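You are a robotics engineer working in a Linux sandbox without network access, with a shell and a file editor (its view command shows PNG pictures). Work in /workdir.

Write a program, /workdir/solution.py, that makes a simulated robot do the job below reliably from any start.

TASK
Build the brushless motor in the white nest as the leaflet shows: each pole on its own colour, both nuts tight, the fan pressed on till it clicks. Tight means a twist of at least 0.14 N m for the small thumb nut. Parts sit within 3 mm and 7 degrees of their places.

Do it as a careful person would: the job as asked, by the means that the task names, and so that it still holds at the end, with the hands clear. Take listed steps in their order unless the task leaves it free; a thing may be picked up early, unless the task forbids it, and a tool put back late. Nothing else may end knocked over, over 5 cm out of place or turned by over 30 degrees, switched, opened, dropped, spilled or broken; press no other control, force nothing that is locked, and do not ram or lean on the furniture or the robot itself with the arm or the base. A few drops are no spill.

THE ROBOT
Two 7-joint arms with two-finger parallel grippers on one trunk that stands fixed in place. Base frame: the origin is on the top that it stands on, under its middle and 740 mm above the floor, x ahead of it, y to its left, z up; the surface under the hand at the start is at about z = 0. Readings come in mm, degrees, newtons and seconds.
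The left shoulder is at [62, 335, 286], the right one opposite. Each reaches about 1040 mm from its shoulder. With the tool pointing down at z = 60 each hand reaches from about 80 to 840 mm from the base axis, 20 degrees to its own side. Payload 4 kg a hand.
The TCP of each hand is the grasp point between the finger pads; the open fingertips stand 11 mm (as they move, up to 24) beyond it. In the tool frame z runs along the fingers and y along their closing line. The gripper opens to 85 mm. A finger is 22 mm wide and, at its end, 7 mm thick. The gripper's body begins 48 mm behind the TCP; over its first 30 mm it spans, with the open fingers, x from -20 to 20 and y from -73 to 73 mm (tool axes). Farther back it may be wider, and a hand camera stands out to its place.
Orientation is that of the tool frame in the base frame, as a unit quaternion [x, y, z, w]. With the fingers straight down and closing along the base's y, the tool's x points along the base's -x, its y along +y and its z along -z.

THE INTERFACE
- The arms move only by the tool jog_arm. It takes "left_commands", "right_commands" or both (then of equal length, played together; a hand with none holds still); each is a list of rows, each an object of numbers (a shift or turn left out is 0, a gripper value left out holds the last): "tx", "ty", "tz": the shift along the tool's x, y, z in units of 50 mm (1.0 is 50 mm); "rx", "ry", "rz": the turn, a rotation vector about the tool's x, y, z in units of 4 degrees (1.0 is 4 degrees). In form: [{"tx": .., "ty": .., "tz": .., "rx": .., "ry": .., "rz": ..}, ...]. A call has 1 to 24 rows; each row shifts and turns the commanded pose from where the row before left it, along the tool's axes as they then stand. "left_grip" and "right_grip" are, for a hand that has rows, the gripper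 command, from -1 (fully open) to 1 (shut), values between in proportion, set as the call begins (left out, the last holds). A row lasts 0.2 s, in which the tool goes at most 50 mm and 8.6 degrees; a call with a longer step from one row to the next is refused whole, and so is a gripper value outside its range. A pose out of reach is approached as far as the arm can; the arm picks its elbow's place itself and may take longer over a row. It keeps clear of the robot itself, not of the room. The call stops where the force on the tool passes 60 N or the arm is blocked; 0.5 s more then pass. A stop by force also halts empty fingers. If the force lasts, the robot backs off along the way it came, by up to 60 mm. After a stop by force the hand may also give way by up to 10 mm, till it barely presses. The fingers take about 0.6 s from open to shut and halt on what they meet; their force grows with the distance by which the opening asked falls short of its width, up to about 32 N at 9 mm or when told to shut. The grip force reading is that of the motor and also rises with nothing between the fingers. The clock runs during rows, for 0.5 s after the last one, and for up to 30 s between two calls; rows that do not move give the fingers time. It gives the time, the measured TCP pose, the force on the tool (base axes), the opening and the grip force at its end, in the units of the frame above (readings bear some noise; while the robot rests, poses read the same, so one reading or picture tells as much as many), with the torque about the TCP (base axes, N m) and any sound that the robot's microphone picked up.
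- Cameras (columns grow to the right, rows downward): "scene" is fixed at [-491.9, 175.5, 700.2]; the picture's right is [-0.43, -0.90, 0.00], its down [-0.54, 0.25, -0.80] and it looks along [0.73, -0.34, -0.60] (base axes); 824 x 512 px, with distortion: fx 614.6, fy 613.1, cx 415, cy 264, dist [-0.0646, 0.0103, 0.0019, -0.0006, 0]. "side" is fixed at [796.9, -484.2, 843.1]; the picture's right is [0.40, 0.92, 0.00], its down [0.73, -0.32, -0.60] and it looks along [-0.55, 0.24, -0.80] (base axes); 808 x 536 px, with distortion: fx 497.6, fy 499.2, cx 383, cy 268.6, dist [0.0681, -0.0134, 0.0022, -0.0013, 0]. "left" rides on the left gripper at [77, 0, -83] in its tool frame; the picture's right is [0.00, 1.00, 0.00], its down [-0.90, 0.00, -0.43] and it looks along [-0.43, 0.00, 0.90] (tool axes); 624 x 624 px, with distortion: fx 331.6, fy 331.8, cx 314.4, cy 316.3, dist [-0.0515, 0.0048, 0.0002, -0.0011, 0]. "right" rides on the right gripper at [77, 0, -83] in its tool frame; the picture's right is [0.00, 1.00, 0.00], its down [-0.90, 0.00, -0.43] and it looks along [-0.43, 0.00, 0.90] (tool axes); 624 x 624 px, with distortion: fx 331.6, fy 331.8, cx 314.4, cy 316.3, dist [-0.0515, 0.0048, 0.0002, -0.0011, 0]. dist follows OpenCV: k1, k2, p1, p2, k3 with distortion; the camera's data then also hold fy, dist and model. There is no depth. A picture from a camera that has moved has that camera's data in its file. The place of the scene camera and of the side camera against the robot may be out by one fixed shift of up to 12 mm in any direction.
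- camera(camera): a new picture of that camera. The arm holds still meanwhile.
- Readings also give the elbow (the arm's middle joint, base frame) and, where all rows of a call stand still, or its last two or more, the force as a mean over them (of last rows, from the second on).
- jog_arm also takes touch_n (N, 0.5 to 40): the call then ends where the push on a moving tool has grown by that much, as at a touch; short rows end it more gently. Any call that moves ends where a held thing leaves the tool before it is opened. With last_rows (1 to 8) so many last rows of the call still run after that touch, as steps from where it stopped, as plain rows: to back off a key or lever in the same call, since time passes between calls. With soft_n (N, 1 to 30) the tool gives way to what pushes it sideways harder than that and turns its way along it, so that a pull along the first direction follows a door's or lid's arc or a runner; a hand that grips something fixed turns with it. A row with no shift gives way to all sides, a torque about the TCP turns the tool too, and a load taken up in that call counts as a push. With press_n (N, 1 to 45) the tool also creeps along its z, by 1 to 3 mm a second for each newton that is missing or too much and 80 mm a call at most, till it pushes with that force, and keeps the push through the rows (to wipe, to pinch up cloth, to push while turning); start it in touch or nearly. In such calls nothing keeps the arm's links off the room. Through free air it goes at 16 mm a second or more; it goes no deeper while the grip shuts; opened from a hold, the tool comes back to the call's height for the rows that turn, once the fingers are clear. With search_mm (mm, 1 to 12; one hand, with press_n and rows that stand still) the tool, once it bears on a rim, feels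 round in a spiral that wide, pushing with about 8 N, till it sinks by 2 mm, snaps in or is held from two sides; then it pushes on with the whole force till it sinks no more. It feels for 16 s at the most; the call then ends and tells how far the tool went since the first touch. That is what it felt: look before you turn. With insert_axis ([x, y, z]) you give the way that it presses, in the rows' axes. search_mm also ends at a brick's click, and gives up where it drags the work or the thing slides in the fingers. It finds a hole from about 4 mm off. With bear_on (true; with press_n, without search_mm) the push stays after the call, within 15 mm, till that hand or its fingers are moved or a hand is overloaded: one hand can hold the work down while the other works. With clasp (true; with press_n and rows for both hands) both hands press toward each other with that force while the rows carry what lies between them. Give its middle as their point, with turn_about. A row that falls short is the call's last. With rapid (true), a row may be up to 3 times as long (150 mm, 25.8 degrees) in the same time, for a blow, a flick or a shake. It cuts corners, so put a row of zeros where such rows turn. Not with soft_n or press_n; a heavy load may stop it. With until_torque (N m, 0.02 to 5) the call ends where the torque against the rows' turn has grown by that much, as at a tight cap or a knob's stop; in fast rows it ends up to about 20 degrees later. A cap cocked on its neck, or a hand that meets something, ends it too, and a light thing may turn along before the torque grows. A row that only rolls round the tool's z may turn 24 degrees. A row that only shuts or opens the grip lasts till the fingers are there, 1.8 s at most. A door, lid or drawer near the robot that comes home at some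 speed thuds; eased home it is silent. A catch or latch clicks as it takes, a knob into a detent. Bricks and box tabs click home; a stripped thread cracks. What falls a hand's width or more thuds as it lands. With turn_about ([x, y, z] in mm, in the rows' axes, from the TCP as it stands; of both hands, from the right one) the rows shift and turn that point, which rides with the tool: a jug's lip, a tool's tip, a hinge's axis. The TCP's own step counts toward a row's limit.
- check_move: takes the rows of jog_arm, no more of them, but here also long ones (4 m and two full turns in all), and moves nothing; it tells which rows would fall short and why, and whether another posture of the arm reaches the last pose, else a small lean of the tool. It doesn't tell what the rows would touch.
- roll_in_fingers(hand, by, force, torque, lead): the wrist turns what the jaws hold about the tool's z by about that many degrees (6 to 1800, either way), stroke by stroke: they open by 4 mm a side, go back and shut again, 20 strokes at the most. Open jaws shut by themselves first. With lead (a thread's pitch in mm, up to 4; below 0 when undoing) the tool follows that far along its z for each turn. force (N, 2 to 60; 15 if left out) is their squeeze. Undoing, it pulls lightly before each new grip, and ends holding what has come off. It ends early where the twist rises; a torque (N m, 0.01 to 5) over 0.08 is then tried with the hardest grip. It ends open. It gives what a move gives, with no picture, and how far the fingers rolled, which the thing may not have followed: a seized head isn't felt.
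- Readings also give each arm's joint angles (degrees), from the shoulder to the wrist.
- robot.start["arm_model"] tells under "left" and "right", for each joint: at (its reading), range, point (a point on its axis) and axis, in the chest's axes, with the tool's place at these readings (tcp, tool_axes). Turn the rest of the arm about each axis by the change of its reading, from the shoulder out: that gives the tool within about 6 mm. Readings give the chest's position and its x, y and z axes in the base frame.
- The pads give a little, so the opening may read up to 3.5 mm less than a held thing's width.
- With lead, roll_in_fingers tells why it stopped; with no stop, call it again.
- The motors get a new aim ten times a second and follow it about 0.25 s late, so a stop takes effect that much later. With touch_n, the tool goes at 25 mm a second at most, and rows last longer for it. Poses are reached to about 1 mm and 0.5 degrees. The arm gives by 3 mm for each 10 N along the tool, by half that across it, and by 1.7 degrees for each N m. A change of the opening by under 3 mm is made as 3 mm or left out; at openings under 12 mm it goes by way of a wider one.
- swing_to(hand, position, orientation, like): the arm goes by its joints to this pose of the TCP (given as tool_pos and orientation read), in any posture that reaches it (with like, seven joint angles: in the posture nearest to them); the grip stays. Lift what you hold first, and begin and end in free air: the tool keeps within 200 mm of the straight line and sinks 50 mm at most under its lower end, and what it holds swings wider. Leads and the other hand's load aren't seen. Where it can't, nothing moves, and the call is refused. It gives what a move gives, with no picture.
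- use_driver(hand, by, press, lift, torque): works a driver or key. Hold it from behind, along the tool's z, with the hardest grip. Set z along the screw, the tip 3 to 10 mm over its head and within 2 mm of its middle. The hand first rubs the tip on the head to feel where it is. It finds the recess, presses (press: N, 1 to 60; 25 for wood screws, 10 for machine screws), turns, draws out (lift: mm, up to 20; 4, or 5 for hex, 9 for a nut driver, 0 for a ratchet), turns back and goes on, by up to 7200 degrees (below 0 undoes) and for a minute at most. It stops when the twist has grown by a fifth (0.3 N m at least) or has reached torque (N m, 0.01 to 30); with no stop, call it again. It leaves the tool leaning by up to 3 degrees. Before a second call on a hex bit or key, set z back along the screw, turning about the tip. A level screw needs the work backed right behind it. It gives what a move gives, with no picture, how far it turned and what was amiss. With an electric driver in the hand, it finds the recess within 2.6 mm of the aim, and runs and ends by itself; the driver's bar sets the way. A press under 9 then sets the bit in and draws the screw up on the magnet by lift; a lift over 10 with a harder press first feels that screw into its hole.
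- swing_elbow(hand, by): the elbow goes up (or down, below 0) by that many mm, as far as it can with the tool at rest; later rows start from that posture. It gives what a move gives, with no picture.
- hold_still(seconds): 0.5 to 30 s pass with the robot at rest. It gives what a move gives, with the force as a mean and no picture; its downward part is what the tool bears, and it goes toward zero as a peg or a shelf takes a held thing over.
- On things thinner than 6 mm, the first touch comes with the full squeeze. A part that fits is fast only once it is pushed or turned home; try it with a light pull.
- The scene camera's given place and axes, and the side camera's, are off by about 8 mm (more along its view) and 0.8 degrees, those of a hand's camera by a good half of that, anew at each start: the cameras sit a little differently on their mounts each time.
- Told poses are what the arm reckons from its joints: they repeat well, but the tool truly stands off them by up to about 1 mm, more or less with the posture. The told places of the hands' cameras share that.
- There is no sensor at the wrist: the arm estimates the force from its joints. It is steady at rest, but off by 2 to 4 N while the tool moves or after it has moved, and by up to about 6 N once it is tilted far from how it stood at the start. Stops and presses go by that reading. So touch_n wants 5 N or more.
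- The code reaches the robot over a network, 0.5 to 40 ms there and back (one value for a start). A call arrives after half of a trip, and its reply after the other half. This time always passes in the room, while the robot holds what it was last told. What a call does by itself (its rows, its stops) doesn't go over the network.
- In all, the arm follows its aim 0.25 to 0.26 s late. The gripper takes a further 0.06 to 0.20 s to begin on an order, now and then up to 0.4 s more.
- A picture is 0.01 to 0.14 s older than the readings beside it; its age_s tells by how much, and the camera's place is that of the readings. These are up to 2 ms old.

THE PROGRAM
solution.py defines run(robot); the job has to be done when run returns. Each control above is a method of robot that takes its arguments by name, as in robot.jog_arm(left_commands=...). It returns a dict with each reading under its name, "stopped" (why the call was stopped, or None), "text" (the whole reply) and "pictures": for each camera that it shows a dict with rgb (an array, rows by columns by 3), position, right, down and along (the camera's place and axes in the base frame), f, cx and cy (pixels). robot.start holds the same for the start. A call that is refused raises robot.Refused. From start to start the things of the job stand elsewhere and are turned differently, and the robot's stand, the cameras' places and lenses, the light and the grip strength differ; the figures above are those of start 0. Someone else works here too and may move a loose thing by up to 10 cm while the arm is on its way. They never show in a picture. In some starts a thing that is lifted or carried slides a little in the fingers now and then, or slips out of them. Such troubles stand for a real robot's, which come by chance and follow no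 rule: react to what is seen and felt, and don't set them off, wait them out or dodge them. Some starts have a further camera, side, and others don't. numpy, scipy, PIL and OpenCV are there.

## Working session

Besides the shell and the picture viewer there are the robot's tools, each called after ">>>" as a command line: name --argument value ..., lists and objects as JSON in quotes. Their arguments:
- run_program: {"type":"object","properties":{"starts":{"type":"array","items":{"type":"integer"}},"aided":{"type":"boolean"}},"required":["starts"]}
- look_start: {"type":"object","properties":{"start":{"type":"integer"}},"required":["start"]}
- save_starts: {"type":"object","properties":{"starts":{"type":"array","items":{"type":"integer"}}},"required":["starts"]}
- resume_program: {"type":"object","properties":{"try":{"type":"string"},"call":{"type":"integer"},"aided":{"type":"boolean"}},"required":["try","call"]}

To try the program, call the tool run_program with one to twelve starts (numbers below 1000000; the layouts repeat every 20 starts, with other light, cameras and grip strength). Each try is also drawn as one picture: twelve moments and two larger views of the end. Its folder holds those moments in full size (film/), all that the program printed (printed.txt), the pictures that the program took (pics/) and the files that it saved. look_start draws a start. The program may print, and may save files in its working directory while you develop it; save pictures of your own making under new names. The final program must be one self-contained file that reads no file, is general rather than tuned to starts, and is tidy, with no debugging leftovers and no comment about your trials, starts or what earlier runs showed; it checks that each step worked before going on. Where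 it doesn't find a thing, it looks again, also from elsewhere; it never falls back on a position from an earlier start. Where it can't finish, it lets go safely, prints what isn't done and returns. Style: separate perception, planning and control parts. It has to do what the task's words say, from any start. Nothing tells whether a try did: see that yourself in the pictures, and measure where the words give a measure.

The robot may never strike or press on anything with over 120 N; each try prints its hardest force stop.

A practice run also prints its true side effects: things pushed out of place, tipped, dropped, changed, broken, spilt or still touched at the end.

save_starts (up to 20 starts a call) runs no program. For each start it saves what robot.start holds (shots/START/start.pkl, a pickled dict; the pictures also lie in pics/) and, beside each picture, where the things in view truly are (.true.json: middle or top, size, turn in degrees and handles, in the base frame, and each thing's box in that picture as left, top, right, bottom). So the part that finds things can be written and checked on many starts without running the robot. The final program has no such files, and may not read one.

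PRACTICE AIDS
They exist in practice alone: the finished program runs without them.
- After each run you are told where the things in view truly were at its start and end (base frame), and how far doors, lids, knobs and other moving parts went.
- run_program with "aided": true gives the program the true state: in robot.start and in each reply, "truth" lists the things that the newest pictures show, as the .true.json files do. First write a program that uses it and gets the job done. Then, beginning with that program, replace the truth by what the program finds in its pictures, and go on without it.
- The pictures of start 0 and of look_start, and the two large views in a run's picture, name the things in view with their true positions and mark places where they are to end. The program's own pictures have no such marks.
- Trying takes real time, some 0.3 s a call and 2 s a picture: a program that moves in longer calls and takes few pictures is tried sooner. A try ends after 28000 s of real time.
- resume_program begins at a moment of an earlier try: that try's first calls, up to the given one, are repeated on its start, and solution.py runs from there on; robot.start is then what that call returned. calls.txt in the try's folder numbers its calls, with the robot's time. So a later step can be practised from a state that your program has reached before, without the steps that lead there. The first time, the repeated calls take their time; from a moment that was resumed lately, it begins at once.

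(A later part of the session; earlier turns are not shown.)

```bash
cd /workdir; cat src/e_control.py src/c_search.py
```

```text
# ======================================================================================
# Control: one hand's moves
# ======================================================================================

class Trouble(Exception):
    """A step did not go as planned; the job looks again and goes on from what it finds."""


class NoWay(Trouble):
    """No clear way leads to a pose."""


class Hand:
    """Moves one arm and its gripper, and keeps its latest readings."""

    def __init__(self, robot, side):
        self.robot, self.side = robot, side
        self.arm = Kinematics(robot.start, side)
        self.mount = Mount(self.arm.tool.inv @ camera_pose(robot.start["pictures"][side]))
        self.load = None            # the held thing, with its pose in the tool frame
        self.width = 0.0            # the opening at which it was gripped
        self.nest = None            # where this arm's readings and camera put the nest
        self.sounds = ""            # what was heard during its moves
        self.aim = None
        self.read(robot.start)

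    def read(self, reply):
        self.reply = reply
        self.pose = Pose(reply[self.side + "_tool_pos"],
                         Rotation.from_quat(reply[self.side + "_orientation"]).as_matrix())
        self.force = np.array(reply[self.side + "_wrist_force"], float)
        self.opening = float(reply[self.side + "_gripper_width"])
        self.joints = np.array(reply[self.side + "_joint angles"], float)
        self.sounds += str(reply.get("heard") or "")
        if reply["stopped"] or self.aim is None or norm(self.aim.p - self.pose.p) > 2:
            self.aim = self.pose
        if self.load is not None and self.opening < max(self.width - 5, 1.5):
            name, self.load = self.load.kind.name, None
            raise Trouble(f"the {name} slipped out of the fingers")
        return not reply["stopped"]

    def look(self):
        return View(self.robot.camera(camera=self.side)["pictures"][self.side], self.mount, self.pose, self.opening)

    def swing(self, goal, joints, halvings=2):
        """Goes to a pose by the joints, in halves if the robot finds no way; tells whether it got there."""
        try:
            reply = self.robot.swing_to(hand=self.side, position=goal.p.tolist(), like=joints.tolist(),
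                                        orientation=Rotation.from_matrix(goal.R).as_quat().tolist())
        except self.robot.Refused as refusal:
            if not halvings:
                self.arm.refused.append(joints)
                raise NoWay(refusal) from refusal
            middle = (self.joints + joints) / 2
            return self.swing(self.arm.forward(middle)[0], middle, halvings - 1) and self.swing(goal, joints, halvings - 1)
        self.aim = goal
        return self.read(reply)

    def jog(self, rows, grip=None, **options):
        if grip is not None:
            options[self.side + "_grip"] = grip
        return self.read(self.robot.jog_arm(**{self.side + "_commands": rows}, **options))

    def move(self, goal, step=30.0, **options):
        """Goes straight to a pose; tells whether it got there without a stop."""
        start = self.aim
        turn = rotvec(start.R.T @ goal.R)
        count = int(min(24, max(1, np.ceil(norm(goal.p - start.p) / step), np.ceil(norm(turn) / 6))))
        rows = []
        for k in range(count):
            shift = (goal.p - start.p) @ start.R @ rot(*(turn * k / count)) / count
            rows.append(dict(zip(("tx", "ty", "tz", "rx", "ry", "rz"), np.r_[shift / 50, turn / count / 4].tolist())))
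        self.aim = goal
        return self.jog(rows, **options)

    def feel_down(self, depth, force=6.0, step=1.5):
        """Goes down by at most `depth`; tells whether something was touched on the way."""
        return not self.move(self.aim.raised(-depth), step, touch_n=force)

    def home_in(self, goal):
        """Comes down on a pose in short steps, taking out what the arm is off sideways."""
        bias = np.zeros(3)
        for height in (3.0, 1.5, 0.0):
            self.move(goal.raised(height).shifted(bias))
            bias += 0.4 * (goal.p - self.pose.p) * (1, 1, 0)

    def reach_down(self, goal):
        """Brings the open fingers down round something."""
        if not self.move(goal.raised(3), 10, touch_n=8):
            raise Trouble("the fingers met something on their way down")
        self.home_in(goal)
        if norm(self.pose.p - goal.p) > 2.5:
            self.arm.refused.append(self.joints)
            raise NoWay("the arm fell short")

    def push_to(self, goal, force, rest):
        """Pushes straight down on a pose till it bears `force` more than `rest`; tells how far it sank."""
        line, start = self.aim, self.pose
        for _ in range(40):
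            missing = force - (self.force[2] - rest)
            if missing < 1 or self.pose.p[2] < goal.p[2] - 3:
                break
            line = line.raised(-np.clip(0.3 * missing, 1, 3.5))
            aim = line.shifted((goal.p - self.pose.p) * (0.5, 0.5, 0))
            if not self.move(aim):
                break
            self.aim = aim          # the arm gives under the load, but its aim stays
        self.move(self.pose)
        return start.p[2] - self.pose.p[2]

    def set_opening(self, opening):
        self.jog([{}], grip=float(np.clip(1 - opening / 42.5, -1, 1)))

    def close_on(self, width):
        """Grips with full force; tells whether the fingers met something of that width."""
        self.set_opening(max(width - 14, 0))
        self.width = self.opening
        return max(width - 4.5, 1.5) < self.opening < width + 2.5

    def roll(self, **options):
        """Turns what is between the fingers and leaves them open; tells why it stopped."""
        self.load = self.aim = None
        self.read(self.robot.roll_in_fingers(hand=self.side, **options))
        return self.reply["stopped"] or ""

    def release(self, extra):
        """Eases off and opens the fingers by so much."""
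        self.move(self.pose.raised(0.5))
        self.load = None
        self.set_opening(self.opening + extra)

    def travel(self, scene, goal):
        """Goes to a pose by a way that is clear of all known things."""
        load = np.zeros((0, 3)) if self.load is None else self.load.points
        sweeper = Sweeper(self.arm, scene.obstacles(self.arm), self.opening, load)
        legs = plan_way(sweeper, self.pose, self.joints, goal)
        if legs is None:
            self.arm.refused += [self.arm.posture(goal)] * (self.arm.posture(goal) is not None)
            raise NoWay("no clear way was found")
        for pose, joints in legs:
            if joints is None:
                arrived = self.move(pose)
            else:
                arrived = all(self.swing(*leg) for leg in split_swing(self.arm, self.joints, pose, joints))
            if not arrived:
                raise Trouble("the arm was stopped on its way")


# ======================================================================================
# Perception: finding things on the bench
# ======================================================================================

CELL, LEVEL = 2.0, 4.0      # the grid over the bench: the width of a cell, the step in height
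CORNER, GRID = vec(-330, -760), (21, 560, 760)


def cell_places(cells):
    return np.c_[CORNER + CELL * np.asarray(cells), np.zeros(len(cells))]


def grid_at(grid, points):
    return mask_at(grid.T, (points[..., :2] - CORNER) / CELL)


@functools.cache
def grid_places():
    return cell_places(np.argwhere(np.ones(GRID[1:]))).reshape(*GRID[1:], 3)


class Evidence:
    """The colours that some views show at each point of the grid."""

    def __init__(self, views, hiders):
        self.volumes = [self.cast(view, hiders) for view in views]
        self.seen = self.count(255)
        self.shares = {}

    @staticmethod
    def cast(view, hiders):
        paints = view.paints * (view.clear & ~view.covered_by(hiders, 2))
        to_camera = view.camera.inv
        near = norm(grid_places() - view.camera.p * (1, 1, 0)) < 1.4 * view.camera.p[2]
        levels = []
        for level in range(GRID[0]):
            plane = np.c_[CELL * to_camera.R[:, 1::-1], to_camera @ (*CORNER, level * LEVEL)]
            maps = cv2.initUndistortRectifyMap(view.lens, view.dist, np.linalg.inv(plane), np.eye(3), GRID[:0:-1], cv2.CV_32FC1)
            levels.append(cv2.remap(paints, *maps, cv2.INTER_NEAREST) * near)
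        return np.array(levels)

    def count(self, paint):
        return sum((volume & paint > 0).view(np.uint8) for volume in self.volumes)

    def share(self, paint):
        """For each point, the share of the views that show one of these colours there."""
        if paint not in self.shares:
            self.shares[paint] = ((self.count(paint) + np.float32(0.1)) / (self.seen + np.float32(0.25))).astype(np.float16)
        return self.shares[paint]


@functools.cache
def patches_of(kind, stance):
    """How a thing looks from above: (paint, whether it shows or is absent, points), surest point first."""
    thing = Thing(kind, stance)
    reach = norm(thing.points[:, :2]).max() + 8
    points = np.moveaxis(np.mgrid[-reach:reach:1.5, -reach:reach:1.5, 0.5:thing.points[:, 2].max():1], 0, -1)
    tops = np.array([np.max((block.distance(points) < 0) * (points[..., 2] + 0.5), -1) for block in thing.blocks])
    outside, nearest = ndimage.distance_transform_edt(tops.max(0) == 0, 1.5, return_indices=True)
    paints = np.array([block.paint for block in thing.blocks])[tops.argmax(0)][tuple(nearest)]
    points = np.dstack([points[:, :, 0, :2], tops.max(0)[tuple(nearest)]])
    patches = []
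    for paint in dict.fromkeys(block.paint for block in thing.blocks if block.paint):
        depth = ndimage.distance_transform_edt((paints == paint) & (outside == 0), 1.5)
        around = (paints == paint) & (3.5 < outside) & (outside < 7)
        for shows, area in ((True, depth > np.clip(depth.max() - 0.1, 0, 2)), (False, around)):
            order = np.argsort(-depth[area], kind="stable")
            if len(order) > 3 and np.count_nonzero(depth) > 20:
                patches.append((paint, shows, points[area][order[::len(order) // 40 + 1]]))
    return patches


def match_colours(evidence, kind, stance, allowed, floor):
    """The few places where the colours best fit a thing in this stance, as (score, pose)."""
    patches = patches_of(kind, stance)
    period = kind.period if stance is kind.stances[0] else 360
    reach = norm(Thing(kind, stance).points[:, :2]).max()
    yaws = np.arange(0, period, np.degrees(3.5 / reach))
    offsets = [np.round(np.array([points @ rot(z=yaw).T for yaw in yaws]) / (CELL, CELL, LEVEL)).astype(int)
               for _, _, points in patches]
    first = offsets[0][:, 0]
    levels = np.minimum(floor + first[0, 2], GRID[0] - 1)
    anchors = np.argwhere(allowed & (np.take_along_axis(evidence.share(patches[0][0]), levels[None], 0)[0] > 0.4))
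    cells = (anchors[:, None] - first[:, :2]).reshape(-1, 2)
    turns, scores = np.tile(np.arange(len(yaws)), len(anchors)), np.ones(len(cells))
    for (paint, shows, _), offset in zip(patches, offsets):
        dx, dy, dz = np.moveaxis(offset, -1, 0).astype(np.int32)
        places = np.ravel_multi_index((floor[tuple(cells.T)], *cells.T), GRID)
        share = evidence.share(paint).take(places[:, None] + ((dz * GRID[1] + dx) * GRID[2] + dy)[turns], mode="clip")
        share = share.mean(1, np.float32) if shows else 1 - share.mean(1, np.float32)
        cells, turns, scores = (values[share > 0.35] for values in (cells, turns, scores * share ** (2 / len(patches))))
    found = []
    while len(cells) and len(found) < kind.count + 3:
        k = scores.argmax()
        found.append((float(scores[k]), upright(cell_places(cells[[k]])[0], yaws[turns[k]]) @ stance))
        apart = CELL * norm(cells - cells[k]) > reach
        cells, turns, scores = cells[apart], turns[apart], scores[apart]
    return found


def look_alikes(thing):
    """The poses in which a thing has about the same rough shape as in its present one."""
    kind, axis = thing.kind, thing.pose.R[:, 2]
    place = thing.middle * (1, 1, 0) + thing.bottom * UP
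    poses = []
    for stance in kind.stances:
        on_end = abs(stance.R[2, 2]) > 0.7
        if on_end and (abs(axis[2]) > 0.7 or kind is NUT):
            poses += [upright(place, thing.pose.yaw + turn) @ stance for turn in range(0, max(kind.period, 180), 180)]
        elif not on_end and abs(axis[2]) <= 0.7:
            poses += [upright(place, bearing_of(axis) + turn) @ stance for turn in range(0, 360, 45 if kind is NUT else 180)]
    return poses


def fit_thing(thing, views, hiders, reaches, doubt):
    """The best fit among a thing's look-alikes; an upside-down one must be better by the factor `doubt`."""
    middle = (0, 0, thing.kind.height / 2)
    views = [view for view in views if mask_at(view.clear, view.project(thing.points)).any()]
    fits = [fit_pose(thing.kind.model, pose, views, (6, 6, 0.3, 0, 0, 15), reaches, middle, hiders=hiders)
            for pose in look_alikes(thing) if views]
    return max(fits, key=lambda fit: fit.score ** 2.5 * fit.length / (doubt if fit.pose.tilt > 170 else 1),
               default=Fit(thing.pose, 0.0, 0.0))


def true_to_tabs(kind, pose, view):
    """A part's pose; that of the connection ring is turned as its twelve copper tabs show."""
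    if kind is not RING or pose.tilt > 20:
        return pose
    angles = np.arange(0, 360, 1.5)
    pixels = view.project(pose @ np.array([[r * heading(a) + 11 * UP for a in angles] for r in (18, 19.5, 21)]))
    light = LIGHT(view.colours(pixels)).mean(0)
    board = ndimage.median_filter(light, 21, mode="wrap")
    marks = np.minimum(np.abs(light - board), 25) * mask_at(view.clear, pixels).all(0)
    return pose @ upright((0, 0, 0), np.degrees(np.angle(marks @ np.exp(12j * np.radians(angles)))) / 12)


def pocket_colours(flange, views):
    """The colours of the front flange's pockets, counted round from a stud; opposite ones are alike."""
    votes = np.zeros((3, 3))
    for view, pocket in itertools.product(views, range(6)):
        floor = [r * heading(60 * pocket + angle) + 8.2 * UP for r in (16, 18, 20) for angle in (20, 30, 40)]
        pixels = view.project(flange.pose @ floor)
        paints = mask_at(view.paints, pixels)[mask_at(view.clear, pixels)]
        votes[pocket % 3] += [np.sum(paints == paint) for paint in PAINTS.values()]
    order = max(itertools.permutations(range(3)), key=lambda order: votes[range(3), order].sum())
    return [list(PAINTS)[k] for k in order]


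def displacement(kind, pose, other):
    """How far apart a part's top outlines lie at two poses, where they lie farthest."""
    return max(norm(pose @ outline.solid - other @ outline.solid).max() for outline in kind.top)


def shows_in_place(kind, pose, view):
    """Whether one view from above leaves no doubt that a part sits at this pose."""
    fit = fit_pose(kind.top, pose, [view], (2, 2, 0.3, 0, 0, 3))
    return fit.score > 0.5 and displacement(kind, pose, true_to_tabs(kind, fit.pose, view)) < 2.2


def find_over(kind, pose, height, views):
    """The pose of a part that sits at this pose, a little beside it or up to `height` above it; or None."""
    starts = [pose.raised(rise) for rise in np.arange(0, height + 3, 5)]
    starts += [start @ Pose(5 * heading(angle)) for start in starts[:2] for angle in range(0, 360, 90)]
    fits = [fit_pose(kind.top, start, views, (3, 3, 3, 3, 3, 5), (8, 5, 3, 2), kind.top[0].solid.mean(0)) for start in starts]
    fit = max(fits, key=lambda fit: fit.score)
    return true_to_tabs(kind, fit.pose, views[0]) if fit.score > 0.5 else None


def find_fixture(kind, views, evidence):
    """The (score, pose) of a thing that is fixed on the mat."""
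    anywhere = np.pad(np.ones(np.subtract(GRID[1:], 120), bool), 60)
    found = [(0.0, None)]
    for score, pose in match_colours(evidence, kind, kind.stances[0], anywhere, np.zeros(GRID[1:], int)):
        fit = fit_pose(kind.model, pose, views, reaches=(4, 3, 2, 2))
        found.append((score * fit.score, fit.pose))
    return max(found, key=lambda item: item[0])


def find_leaflet(views, evidence, nest):
    """The leaflet's pose, from the long edge that the big pale patch on the mat turns to the nest."""
    covered = (evidence.count(GREEN)[0] == 0) & (evidence.count(GREY)[0] > 0) | (evidence.seen[0] == 0)
    covered = cv2.morphologyEx(covered.astype(np.uint8), cv2.MORPH_CLOSE, disc(4))
    covered = cv2.morphologyEx(covered, cv2.MORPH_OPEN, disc(34))
    fits = []
    for contour in cv2.findContours(covered, cv2.RETR_LIST, cv2.CHAIN_APPROX_SIMPLE)[0]:
        corners = cell_places(cv2.approxPolyDP(contour, 8, True)[:, 0, ::-1])
        for a, b in zip(corners, np.roll(corners, 1, 0)):
            across = np.cross(b - a, UP)
            if 250 < norm(across) < 450 and norm((a + b) / 2 - nest.p) < 450:
                pose = upright((a + b) / 2, bearing_of(across * np.sign(across @ (a - nest.p))))
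                fits.append(fit_pose(LEAFLET.model, pose, views, (20, 30, 0, 0, 0, 5), (20, 12, 8, 6), step=5))
    return max(fits, key=lambda fit: fit.score).pose if fits else None


class Scene:
    """What is known of the bench."""

    def __init__(self, shoulders):
        self.shoulders = shoulders
        self.nest = self.leaflet = self.tray = self.stand = self.bare = None
        self.loose = []
        self.seated = {}            # for each seat that is filled, the part in it

    @property
    def built(self):
        return list(self.seated.values())

    def fixtures(self):
        placed = ((NEST, self.nest), (LEAFLET, self.leaflet), (TRAY, self.tray), (STAND, self.stand))
        return [Thing(kind, pose) for kind, pose in placed if pose is not None]

    def obstacles(self, arm=None, without=()):
        blocks = list(MAST_BLOCKS)
        for shoulder in self.shoulders:
            blocks.append(Block(58, 0, 340, pose=Pose(shoulder * (1, 1, 0))))
            if arm is not None and norm(shoulder - arm.shoulder) > 1:
                blocks.append(Block(74, 150, 780, pose=Pose(shoulder * (1, 1, 0))))
        if self.bare is None and self.nest is not None:
            blocks += [Block(40, 0, 106, pose=self.nest.shifted(115 * heading(angle))) for angle in range(0, 360, 30)]
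        things = self.fixtures() + self.loose + self.built
        return blocks + [block for thing in things if thing not in without for block in thing.blocks]

    def with_moved(self, thing, pose):
        """The scene as it would be with a loose thing at another pose, or without it."""
        scene = copy.copy(self)
        scene.loose = [other for other in self.loose if other is not thing] + [Thing(thing.kind, pose)] * (pose is not None)
        return scene

    def hiders(self):
        """The solids that are known to hide parts of the bench."""
        columns = [Block(50, 0, 340, pose=Pose(shoulder * (1, 1, 0))) for shoulder in self.shoulders]
        things = [thing for thing in self.fixtures() if thing.kind is LEAFLET] + self.built
        return [block.points for block in MAST_BLOCKS + columns] + [solid for thing in things for solid in thing.solids]

    def floor(self, points):
        """The height of the mat, the tray or the nest under these points."""
        ground = points * (1, 1, 0) + UP
        return np.max([block.z1 * (block.distance(ground) < 0) for thing in self.fixtures() if thing.kind in (NEST, TRAY)
                       for block in thing.blocks], 0)

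    def on_floor(self, thing):
        return Thing(thing.kind, thing.pose.raised(self.floor(thing.middle) - thing.bottom))

    def in_front(self, thing, view):
        """The solids of other things that may hide a part of this one in a view."""
        rays = np.linspace(thing.points[::3], view.camera.p, 60)[2:].reshape(-1, 3)
        others = [other for other in self.fixtures() + self.loose + self.built if other is not thing]
        return [block.points for other in others for block in other.blocks if block.distance(rays).min() < -0.5]

    def nest_in(self, views, guess, *loads):
        """The nest's pose as views from above it show it, past a load and what is built."""
        hiders = [solid for thing in (*loads, *self.built) for solid in thing.solids]
        fit = fit_pose(NEST.model, guess, views, (3, 3, 0.3, 0, 0, 1), hiders=hiders)
        return fit.pose if fit.score > 0.6 and fit.length > 60 else guess

    def find_nest_and_leaflet(self, views, keep_nest=False):
        """Finds these two; the views need not agree well with each other."""
        self.leaflet = None
        hiders = self.hiders()
        if not keep_nest:
            score, nest = max((find_fixture(NEST, [view], Evidence([view], hiders)) for view in views), key=lambda item: item[0])
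            self.nest = nest if score > 0.3 else None
        if self.nest is not None:
            self.leaflet = find_leaflet(views, Evidence(views, hiders), self.nest)

    def find_parts(self, views, known):
        """Finds the bare mat and the parts neither built in nor `known`; tells which kinds are missing."""
        hiders = self.hiders()
        evidence = Evidence(views, hiders)
        if self.bare is None or self.stand is None:
            self.tray, self.stand = (pose if score > 0.2 else None for score, pose in
                                     (find_fixture(kind, views, evidence) for kind in (TRAY, STAND)))
        bare = evidence.count(GREEN)[0] > 0
        floor = np.round(self.floor(grid_places()) / LEVEL).astype(int)
        bulky = cv2.morphologyEx((~bare & (floor == 0)).view(np.uint8), cv2.MORPH_OPEN, disc(32))
        regions = ndimage.label(np.pad(bulky[40:-40, 40:-40] == 0, 40))[0]
        bench = regions == np.bincount(regions[regions > 0]).argmax()
        self.bare = bare & bench
        missing = {kind: kind.count - sum(thing.kind is kind for thing in self.built + known) for kind in KINDS}
        guesses = [(0.8, Thing(ROTOR, self.stand.raised(STAND_TOP)))] if self.stand and missing[ROTOR] else []
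        for kind in filter(missing.get, KINDS):
            for stance in [stance for stance in kind.stances[kind is ROTOR:2] if stance.tilt < 170]:
                guesses += [(score, self.on_floor(Thing(kind, pose)))
                            for score, pose in match_colours(evidence, kind, stance, bench, floor) if score > 0.3]
        found = []
        for score, thing in guesses:
            fit = fit_thing(thing, views, hiders, (5, 3, 2, 2), doubt=2.5)
            found.append((score * fit.score * (1 if fit.pose.tilt < 6 else 0.85), Thing(thing.kind, fit.pose)))
        self.loose = list(known)
        for score, thing in sorted(found, key=lambda item: (item[1].kind is not FRONT_FLANGE, -item[0])):
            if score > 0.2 and missing[thing.kind] and not any(thing.overlaps(other) for other in self.loose):
                missing[thing.kind] -= 1
                self.loose.append(thing)
        return list(filter(missing.get, KINDS))
```

```bash
cd /workdir; cat src/b_vision.py src/c_models.py
```

```text
# ======================================================================================
# Perception: cameras and the fitting of outlines
# ======================================================================================

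CAMERA_PLACE = vec(77, 0, -83)
GREEN, BLACK, GREY, RED, COPPER, YELLOW, BLUE = (1 << bit for bit in range(7))


def fingertip(opening):
    """How far the fingertips stand beyond the TCP at this opening."""
    return float(np.interp(opening, (0, 12, 21, 32, 43, 54, 64, 75, 85),
                           (23.8, 24.1, 24.0, 23.2, 22.0, 20.2, 17.9, 14.6, 10.8)))


def finger_solids(opening):
    """Convex pieces that cover the gripper as its own camera sees it, in the tool frame."""
    tip, half = fingertip(opening), opening / 2
    solids = [box(-22, 22, -45, 45, -100, -46)]
    for side in (np.diag([1.0, 1, 1]), np.diag([1.0, -1, 1])):
        pad = np.r_[box(-11, 11, half, half + 7, tip - 39, tip - 3.5), box(-7, 7, half, half + 7, tip, tip)]
        bone = box(-8, 8, half + 6, half + 14, tip - 39, tip - 6)
        links = np.r_[box(-16, 16, half + 4, half + 33, tip - 58, tip - 39), box(-20, 20, 5, 76, -75, -60)]
        solids += [pad @ side, bone @ side, links @ side]
    return solids


class Mount:
    """How a hand camera sits on its tool: as told, and as it truly does."""

    def __init__(self, told):
        self.told = told
        self.true = told


class View:
    """A picture from a hand camera, with the tool pose and the opening it was taken at."""

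    def __init__(self, picture, mount, tool, opening):
        self.rgb = np.asarray(picture["rgb"])
        self.mount, self.tool, self.opening = mount, tool, opening
        self.lens = np.array([[picture["f"], 0, picture["cx"]],
                              [0, picture.get("fy", picture["f"]), picture["cy"]], [0, 0, 1]], float)
        self.dist = np.array(picture.get("dist", np.zeros(5)), float)
        self._clear = None

    @property
    def camera(self):
        return self.tool @ self.mount.true

    def project(self, points):
        """Pixels of points; what lies behind or far beside the camera lands outside the picture."""
        c = self.camera.inv @ points
        depth = np.maximum(c[..., 2], np.hypot(c[..., 0], c[..., 1]) / 3 + 1e-6)
        x, y = c[..., 0] / depth, c[..., 1] / depth
        k1, k2, p1, p2, k3 = self.dist
        r2 = np.minimum(x * x + y * y, 2.5)
        gain = 1 + r2 * (k1 + r2 * (k2 + r2 * k3))
        x, y = (x * gain + 2 * p1 * x * y + p2 * (r2 + 2 * x * x),
                y * gain + p1 * (r2 + 2 * y * y) + 2 * p2 * x * y)
        return np.stack([self.lens[0, 0] * x + self.lens[0, 2], self.lens[1, 1] * y + self.lens[1, 2]], -1)

    def covered_by(self, solids, margin):
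        """The mask of the pixels within `margin` of the given convex solids."""
        mask = np.zeros(self.rgb.shape[:2], np.uint8)
        for solid in solids:
            hull = cv2.convexHull(np.round(16 * self.project(solid)).astype(np.int32))
            cv2.fillConvexPoly(mask, hull, 1, shift=4)
        return cv2.dilate(mask, disc(margin)) > 0

    @property
    def clear(self):
        """The mask of the pixels that the gripper does not hide."""
        if self._clear is None or self._clear[0] is not self.mount.true:
            margin = 14 if self.mount.true is self.mount.told else 3
            mask = ~self.covered_by([self.tool @ s for s in finger_solids(self.opening)], margin)
            mask[:3], mask[-3:], mask[:, :3], mask[:, -3:] = False, False, False, False
            self._clear = (self.mount.true, mask)
        return self._clear[1]

    def shows(self, points):
        return bool(np.all(mask_at(self.clear, self.project(points))))

    def paints(self):
        """The class of each pixel's colour."""
        hue, vividness, value = cv2.split(cv2.cvtColor(self.rgb.astype(np.float32) / 255, cv2.COLOR_RGB2HSV))
        return np.select([value < 0.21, vividness < 0.27, hue < 13, hue < 36, hue < 90, hue < 187, hue < 290],
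                         [BLACK, GREY, RED, COPPER, YELLOW, GREEN, BLUE], RED).astype(np.uint8)

    def colours(self, pixels, method=cv2.INTER_LINEAR):
        """The colours at a two-dimensional array of pixels."""
        pixels = pixels.astype(np.float32)
        return cv2.remap(self.rgb.astype(np.float32), pixels[..., 0], pixels[..., 1], method)


def camera_pose(picture):
    return Pose(picture["position"], squared_up(np.c_[picture["right"], picture["down"], picture["along"]]))


def disc(radius):
    return cv2.getStructuringElement(cv2.MORPH_ELLIPSE, (2 * radius + 1, 2 * radius + 1))


def mask_at(mask, pixels):
    col = np.clip(np.round(pixels[..., 0]).astype(int), 0, mask.shape[1] - 1)
    row = np.clip(np.round(pixels[..., 1]).astype(int), 0, mask.shape[0] - 1)
    return mask[row, col]


def tone(*weights):
    """A measure of colour that is a weighted sum of red, green and blue."""
    return lambda rgb: rgb @ np.array(weights, np.float32)


LIGHT, DARK = tone(1 / 3, 1 / 3, 1 / 3), tone(-1 / 3, -1 / 3, -1 / 3)
PALE, NOT_GREEN, WARM = tone(0.7, -0.2, 0.3), tone(0.7, -1.2, 0.5), tone(0.8, -0.8, 0)
HUES = {"red": tone(0.7, -0.5, -0.2), "yellow": tone(0.5, 0.2, -0.7), "blue": tone(-0.3, -0.5, 0.8)}


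def brassy(rgb):
    return 200 * (rgb[..., 0] - rgb[..., 2]) / (np.abs(rgb[..., 0] + rgb[..., 2]) + 20)


def vivid(rgb):
    return rgb.max(-1) - rgb.min(-1)


def dull(rgb):
    return -vivid(rgb)


class Outline:
    """The outline of a convex solid, inside which `measure` is higher than around it.

    `where` picks the stretches to use, from their points and the eye in the part's frame;
    `behind` lists solids of the same part that may hide them.
    """

    def __init__(self, solid, measure, where=None, behind=()):
        self.solid, self.measure, self.where, self.behind = solid, measure, where, list(behind)

    def samples(self, view, pose, step):
        """Points along the outline in the part's frame, and its outward normals in the picture."""
        pixels = view.project(pose @ self.solid)
        first = cv2.convexHull(pixels.astype(np.float32), returnPoints=False)[:, 0]
        second = np.roll(first, -1)
        sides = pixels[second] - pixels[first]
        lengths = np.maximum(norm(sides), 1e-6)
        ends = np.r_[0, np.cumsum(lengths)]
        along = np.arange(step / 2, ends[-1], step)
        k = np.searchsorted(ends, along, "right") - 1
        share = ((along - ends[k]) / lengths[k])[:, None]
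        eye = pose.inv @ view.camera.p
        a, b = self.solid[first[k]], self.solid[second[k]]
        near, far = norm(a - eye)[:, None], norm(b - eye)[:, None]
        points = a + (b - a) * share * near / (share * near + (1 - share) * far)
        normals = np.c_[sides[k, 1], -sides[k, 0]] / lengths[k, None]
        if np.sum((pixels[first[k]] - pixels.mean(0)) * normals) < 0:
            normals = -normals
        keep = np.ones(len(points), bool) if self.where is None else self.where(points, eye)
        if self.behind and keep.any():
            hidden = view.covered_by([pose @ s for s in self.behind], 1)
            keep &= ~mask_at(hidden, view.project(pose @ points))
        return points[keep], normals[keep]


def find_edges(view, pixels, normals, reach, measure):
    """How far along each normal the measure drops most steeply, and whether it clearly does."""
    steps = np.arange(-reach - 1.5, reach + 1.51, 0.5)
    profile = measure(view.colours(pixels[:, None] + steps[None, :, None] * normals[:, None], cv2.INTER_CUBIC))
    drop = profile[:, :-4] + profile[:, 1:-3] - profile[:, 3:-1] - profile[:, 4:]
    steps = steps[2:-2]
    rows = np.arange(len(drop))
    k = np.argmax(drop[:, 1:-1] * np.exp(-0.5 * (steps[1:-1] / reach) ** 2), 1) + 1
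    for _ in range(2):
        k = np.clip(k + (drop[rows, k + 1] > drop[rows, k]) - (drop[rows, k - 1] > drop[rows, k]), 1, len(steps) - 2)
    before, peak, after = drop[rows, k - 1], drop[rows, k], drop[rows, k + 1]
    offsets = steps[k] + 0.25 * (before - after) / np.minimum(before - 2 * peak + after, -1e-3)
    return offsets, (peak > 14) & (peak >= before) & (peak >= after)


def match_outlines(model, pose, view, reach, hiders, step):
    """Model points with their normals, the edges found for them, and how many were sought."""
    usable = view.clear & ~view.covered_by(hiders, 2) if len(hiders) else view.clear
    found, sought = [(np.zeros((0, 3)), np.zeros((0, 2)), np.zeros((0, 2)))], 0
    for outline in model:
        points, normals = outline.samples(view, pose, step)
        pixels = view.project(pose @ points)
        keep = mask_at(usable, pixels)
        if keep.any():
            points, normals, pixels = points[keep], normals[keep], pixels[keep]
            offsets, good = find_edges(view, pixels, normals, reach, outline.measure)
            found.append((points[good], normals[good], (pixels + offsets[:, None] * normals)[good]))
            sought += len(points)
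    return *(np.concatenate(column) for column in zip(*found)), sought


class Fit:
    """A fitted pose, the share of the model's outlines seen there, and their length in pixels."""

    def __init__(self, pose, score, length):
        self.pose, self.score, self.length = pose, score, length


def fit_pose(model, pose, views, freedom=(10, 10, 0, 0, 0, 20), reaches=(6, 4, 2.5, 2), pivot=(0, 0, 0),
             axes=None, hiders=(), mount_freedom=(0,) * 6, step=1.5):
    """Moves a model till its outlines lie on the edges in the views.

    `freedom` tells how far the pose may be off along and about `axes` (the base's if left
    out), turning about `pivot` in the part's frame; `mount_freedom` does so for the camera.
    """
    axes = np.eye(3) if axes is None else axes
    spread = vec(*freedom, *mount_freedom)
    free = spread > 0
    prior = np.diag(1 / spread[free] ** 2)
    moved, score, length = np.zeros(12), 0.0, 0.0
    for reach in reaches:
        centre = pose @ pivot
        slopes, errors, sought = [], [], 0
        for view in views:
            points, normals, edges, count = match_outlines(model, pose, view, reach, hiders, step)
            points = pose @ points
            pixels = view.project(points)
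            g = np.stack([np.sum((view.project(points + 0.01 * e) - pixels) * normals, 1) / 0.01
                          for e in np.eye(3)], 1)
            slopes.append(np.c_[g @ axes, np.radians(np.cross(points - centre, g)) @ axes, -g @ view.tool.R,
                                -np.radians(np.cross(points - view.camera.p, g)) @ view.tool.R])
            errors.append(np.sum((pixels - edges) * normals, 1))
            sought += count
        slope, error = np.concatenate(slopes)[:, free], np.concatenate(errors)
        if len(error) < 8:
            return Fit(pose, 0.0, sought * step)
        change = np.zeros(free.sum())
        for scale in np.maximum(reach * vec(1, 0.6, 0.4, 0.3, 0.2, 0.2), 0.5):
            weight = (1 + ((error + slope @ change) / scale) ** 2) ** -1.5
            change = -np.linalg.solve(slope.T @ (weight[:, None] * slope) + prior,
                                      slope.T @ (weight * error) + prior @ moved[free])
        score, length = float(np.sum(np.abs(error + slope @ change) < 0.9) / sought), sought * step
        delta = np.zeros(12)
        delta[free] = change
        moved += delta
        pose = pose.turned(rot(*(axes @ delta[3:6])), centre).shifted(axes @ delta[:3])
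        if free[6:].any():
            mount = views[0].mount
            mount.true = Pose(mount.true.p + delta[6:9], rot(*delta[9:]) @ mount.true.R)
    return Fit(pose, score, length)


# ======================================================================================
# Perception: what the parts look like. Each has its origin in the middle of its foot.
# ======================================================================================

NEST_TOP = 32.0
STUD_X = 36.0
POLE_RADIUS = 19.0          # from the motor's axis to the middle of a pole
PAINTS = {"red": RED, "yellow": YELLOW, "blue": BLUE}
ON_ITS_SIDE, UPSIDE_DOWN = rot(y=90), rot(x=180)


class Pinch:
    """Where on a part the fingers may close: the pads' middle, their line and the width.

    Fingers that come turned by `skew` turn the part into line as they close.
    """

    def __init__(self, centre, axis, width, skew=0.0):
        self.centre, self.axis, self.width, self.skew = vec(*centre), axis, width, skew


def all_round(z, width, x=0.0):
    return [Pinch((x, 0, z), heading(angle), width) for angle in range(0, 180, 15)]


class Kind:
    """A kind of thing: the outlines that it shows, its rough shape, and where to grip it.

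    It is fitted by one of its `holds`; `others` serve to move it about. It looks the same
    when turned by `period`. Besides upright, it may come to rest as in `lying`. Where its
    outlines are hidden once it is built in, `top` gives those that still show.
    """

    def __init__(self, name, model, blocks, holds=(), others=(), count=1, period=15, lying=(), top=None):
        self.name, self.model, self.blocks, self.count, self.period = name, model, blocks, count, period
        self.top = top or model
        self.holds, self.pinches = holds, [*holds, *others]
        self.points = np.concatenate([block.points for block in blocks])
        self.height = self.points[:, 2].max()
        self.stances = [self.resting(R) for R in (np.eye(3), *lying)]

    def resting(self, R):
        """The pose in which it rests on the level 0, turned by R, with its middle over the origin."""
        return Pose(R @ UP * (-self.height / 2, -self.height / 2, 0) - (self.points @ R.T)[:, 2].min() * UP, R)


class Thing:
    """A thing of some kind at some pose."""

    def __init__(self, kind, pose):
        self.kind, self.pose = kind, pose

    @property
    def blocks(self):
        return [block.at(self.pose) for block in self.kind.blocks]

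    @property
    def points(self):
        return self.pose @ self.kind.points

    @property
    def solids(self):
        return [block.points for block in self.blocks]

    @property
    def middle(self):
        return self.pose @ (0, 0, self.kind.height / 2)

    @property
    def bottom(self):
        return self.points[:, 2].min()

    @property
    def stands(self):
        return self.pose.tilt < 6

    def overlaps(self, other):
        """Whether the two would take up the same place on the bench."""
        hulls = [cv2.convexHull(thing.points[:, :2].astype(np.float32)) for thing in (self, other)]
        return cv2.intersectConvexConvex(*hulls)[0] > 0.25 * min(map(cv2.contourArea, hulls))


def near_side(points, eye):
    return np.sum(points * (eye - points) * (1, 1, 0), 1) > 0


def seen_from(low, high):
    """Picks the points from which the eye is so many degrees above the part's level."""
    def where(points, eye):
        elevation = np.degrees(np.arcsin((eye[2] - points[:, 2]) / norm(eye - points)))
        return (low <= elevation) & (elevation <= high)
    return where


ABOVE, BESIDE, BELOW = seen_from(30, 90), seen_from(-45, 40), seen_from(-90, -30)


def nest_kind():
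    outlines, blocks = [], []
    section = ((0, 0), (5.9, 0), (5.9, 6), (2, 6), (0, 4.1))
    for x, y in itertools.product((1, -1), repeat=2):
        pose = upright((28.5 * x, 14.6 * y, NEST_TOP), bearing_of(heading(54.3) * (x, y, 0)))
        outlines.append(Outline(pose @ [(out, end, z) for out, z in section for end in (-7.95, 7.95)], DARK))
        blocks.append(Block(0, 0, 6, 3, (3, 8), pose, BLACK))
    return Kind("nest", outlines, [*blocks, Block(47, 0, NEST_TOP, paint=GREY), Block(0, 0, 9, half=(59, 52), paint=GREY)],
                period=180)


def diamond(z0, z1):
    return np.r_[cylinder(28, z0, z1), cylinder(7, z0, z1, STUD_X), cylinder(7, z0, z1, -STUD_X)]


def diamond_blocks(height):
    return [Block(radius, 0, height, half=(half, 0), paint=GREY) for radius, half in ((28, 0), (18, 18), (7, STUD_X))]


def front_flange_kind():
    floor, rim = 8.2, 14.0

    def in_pocket(points, eye):
        return (np.abs(wrap(np.degrees(np.arctan2(points[:, 1], points[:, 0])), 60)) > 9) & ABOVE(points, eye)

    def mid_rib(points, eye):
        return (np.abs(norm(points[:, :2]) - 18) < 3.2) & ABOVE(points, eye)

    posts = [Block(radius, z0, z1, x, paint=paint) for x in (STUD_X, -STUD_X)
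             for radius, z0, z1, paint in ((5, 8, 57, GREY), (3, 57, 73, 0))]
    hiders = [post.points for post in posts]
    outlines = [Outline(cylinder(12.8, floor, rim - 1), dull, in_pocket, hiders),
                Outline(circle(23.4, floor), vivid, lambda *seen: in_pocket(*seen) & ~near_side(*seen), hiders),
                Outline(circle(23.7, rim), vivid, lambda *seen: in_pocket(*seen) & near_side(*seen), hiders)]
    for angle in range(0, 360, 60):
        rib = np.r_[box(12, 24, -1.0, 1.0, floor, rim - 1), box(12, 24, -0.4, 0.4, rim, rim)]
        outlines.append(Outline(rib @ rot(z=angle).T, dull, mid_rib, hiders))
    base, not_above = diamond(0, 8), seen_from(-90, 30)
    outlines += [Outline(solid, PALE, not_above, [base])
                 for solid in (cylinder(24.5, 8, rim), cylinder(3.1, 8, 57, STUD_X), cylinder(3.1, 8, 57, -STUD_X))]
    blocks = [Block(24, 8, 10, paint=RED | YELLOW | BLUE), Block(13, 8, rim), *diamond_blocks(8), *posts]
    return Kind("front flange", outlines, blocks, [Pinch((0, 0, 7.2), heading(90), 56)],
                all_round(48, 9.5, STUD_X) + all_round(48, 9.5, -STUD_X), period=180, lying=[rot(y=111) @ rot(z=90)])


def wedge(inner, outer, gap, z0, z1):
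    """A piece of a pole, which fills a sixth of a ring; its x runs outwards."""
    end = np.radians(30) - np.arcsin(gap / outer)
    half = inner * np.tan(np.radians(30)) - gap / np.cos(np.radians(30))
    arc = [(outer * np.cos(a), outer * np.sin(a)) for a in np.linspace(-end, end, 9)]
    return prism(arc + [(inner, half), (inner, -half)], z0, z1) - (POLE_RADIUS, 0, 0)


def pole_kind(colour):
    cap = wedge(13, 24.8, 0.35, 32, 36)
    foot = np.r_[wedge(13.5, 23.3, 1.4, 0, 6), wedge(13, 24.8, 0.35, 6, 7.6)]
    outlines = [Outline(cap, HUES[colour], lambda points, eye: near_side(points, eye) | (eye[2] > 32)),
                Outline(foot, HUES[colour], lambda points, eye: (near_side(points, eye) | (eye[2] < 7)) & (eye[2] < 1.2 * norm(eye[:2])))]
    blocks = [Block(4, z0, z1, half=(2, 8), paint=paint)
              for z0, z1, paint in ((32, 36, PAINTS[colour]), (0, 7, PAINTS[colour]), (7, 32, GREY | BLACK | COPPER))]
    others = [*(Pinch((0, 0, 22), heading(0), 12, skew) for skew in (0, 20, -20)),
              *(Pinch((2.6, 0, z), heading(90), 24) for z in (22, 15)),
              *(Pinch((x, 0, 18), UP, 36) for x in (2.5, -2.5))]
    return Kind(colour + " pole", outlines, blocks, [Pinch((0, 0, 32), heading(0), 12)], others,
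                count=2, period=360, lying=[*(ON_ITS_SIDE @ rot(z=roll) for roll in (0, 180, 120, -120)), UPSIDE_DOWN],
                top=[Outline(cap, HUES[colour], lambda points, _: points[:, 2] > 35.9)])


def rotor_kind():
    magnet, sleeve, collar = cylinder(11.4, 33, 55.5), cylinder(7, 26, 33), cylinder(3.6, 56, 72.5)
    outlines = [Outline(magnet, DARK, seen_from(40, 90)), Outline(magnet, NOT_GREEN, BESIDE, [sleeve, collar]),
                Outline(sleeve, brassy, BESIDE, [magnet]), Outline(collar, PALE, BESIDE, [magnet]),
                Outline(cylinder(2.45, 0, 28), PALE, BESIDE, [sleeve]), Outline(cylinder(2.45, 70, 100), PALE, BESIDE, [collar])]
    blocks = [Block(11.5, 33, 56, paint=BLACK), Block(7, 26, 33), Block(4.2, 56, 72.5), Block(3, 0, 26), Block(3, 72.5, 100)]
    return Kind("rotor", outlines, blocks, all_round(84, 6), lying=[ON_ITS_SIDE],
                top=[Outline(circle(4.5, 70), LIGHT, near_side)])


def rear_flange_kind():
    outlines = [Outline(diamond(9, 9), PALE, ABOVE), Outline(diamond(0, 0), PALE, BELOW),
                Outline(circle(4.35, 9), DARK, ABOVE), Outline(circle(5.1, 4.5), DARK, BELOW), Outline(circle(12.3, 0), DARK, BELOW)]
    outlines += [Outline(circle(r, z, x), DARK, where) for x in (STUD_X, -STUD_X) for r, z, where in ((2.9, 9, ABOVE), (3.7, 0, BELOW))]
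    return Kind("rear flange", outlines, diamond_blocks(9), [Pinch((0, 0, 7.5), heading(90), 56)],
                [Pinch((0, 0, 4.5), heading(90 + angle), 56) for angle in (-25, 25)], period=180, lying=[UPSIDE_DOWN])


def nut_kind():
    head, boss = cylinder(9.9, 4.2, 12.8), cylinder(5.8, 0, 4.2)
    outlines = [Outline(head, brassy, behind=[boss]), Outline(boss, brassy, behind=[head]),
                Outline(circle(2.7, 13), DARK, ABOVE), Outline(circle(3.1, 1.8), DARK, BELOW),
                *(Outline(circle(6.1, z), measure, lambda *seen: BELOW(*seen) & near_side(*seen)) for z, measure in ((1, LIGHT), (4.5, DARK)))]
    return Kind("thumb nut", outlines, [Block(10, 4, 13, paint=YELLOW), Block(5.7, 0, 4, paint=YELLOW)], all_round(9.5, 20),
                count=2, lying=[ON_ITS_SIDE, UPSIDE_DOWN])


NEST = nest_kind()
FRONT_FLANGE = front_flange_kind()
POLES = {colour: pole_kind(colour) for colour in PAINTS}
ROTOR, REAR_FLANGE, NUT = rotor_kind(), rear_flange_kind(), nut_kind()
RING = Kind("connection ring", [Outline(cylinder(23.9, 3.8, 10.6), WARM), Outline(circle(7, 10.8), DARK, ABOVE), Outline(circle(13.6, 10.8), DARK, ABOVE),
                                Outline(circle(8.9, 0), DARK, BELOW), Outline(circle(11.2, 0), LIGHT, BELOW)],
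            [Block(24, 4, 11.5, paint=COPPER), Block(11.5, 0, 4)], all_round(10, 48), period=30, lying=[UPSIDE_DOWN])
HOUSING = Kind("housing", [Outline(cylinder(28, 0, 47.6), DARK)], [Block(28, 0, 48, paint=BLACK)], all_round(36, 56),
               all_round(24, 56), lying=[ON_ITS_SIDE])
BEARING = Kind("bearing", [Outline(circle(9.2, 7), DARK), Outline(circle(5.4, 7), LIGHT)],
               [Block(11, 0, 7, paint=GREY | BLACK)], all_round(7.2, 22))
FAN = Kind("fan", [Outline(cylinder(21.9, 0, 2), PALE, lambda *seen: near_side(*seen) | BELOW(*seen)),
                   Outline(circle(3.1, 1), DARK, BELOW)],
           [Block(22, 0, 8, paint=GREY), Block(21, 8, 15)], all_round(7.2, 44), lying=[UPSIDE_DOWN])
KINDS = [FRONT_FLANGE, *POLES.values(), ROTOR, RING, HOUSING, BEARING, REAR_FLANGE, NUT, FAN]

STAND_TOP = 6.0
STAND = Kind("stand", [Outline(box(-25, 25, -25, 25, 0, STAND_TOP), PALE), Outline(cylinder(11.4, 38, 61.5), DARK)],
             [Block(0, 0, STAND_TOP, half=(25, 25), paint=GREY), Block(14, 0, 34)], period=90)
TRAY = Kind("tray", [Outline(box(-82.5, 82.5, -54.5, 54.5, 0, 4), PALE)], [Block(0, 0, 4, half=(82.5, 54.5), paint=GREY)], period=180)
SLOPE = Pose(R=rot(y=-60))
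LEAFLET = Kind("leaflet", [Outline(SLOPE @ box(0, 306, -210, 210, 0, 0), PALE)], [Block(0, -120, 0, 153, (153, 210), SLOPE)])
MAST_BLOCKS = [Block(46, 0, 46, -7), Block(36, 46, 92, -3), Block(8, 90, 117, -28, (73, 15)), Block(33, 88, 123, -78),
               Block(20, 0, 700, pose=Pose((0, 0, 100), rot(y=-14.5)))]
```

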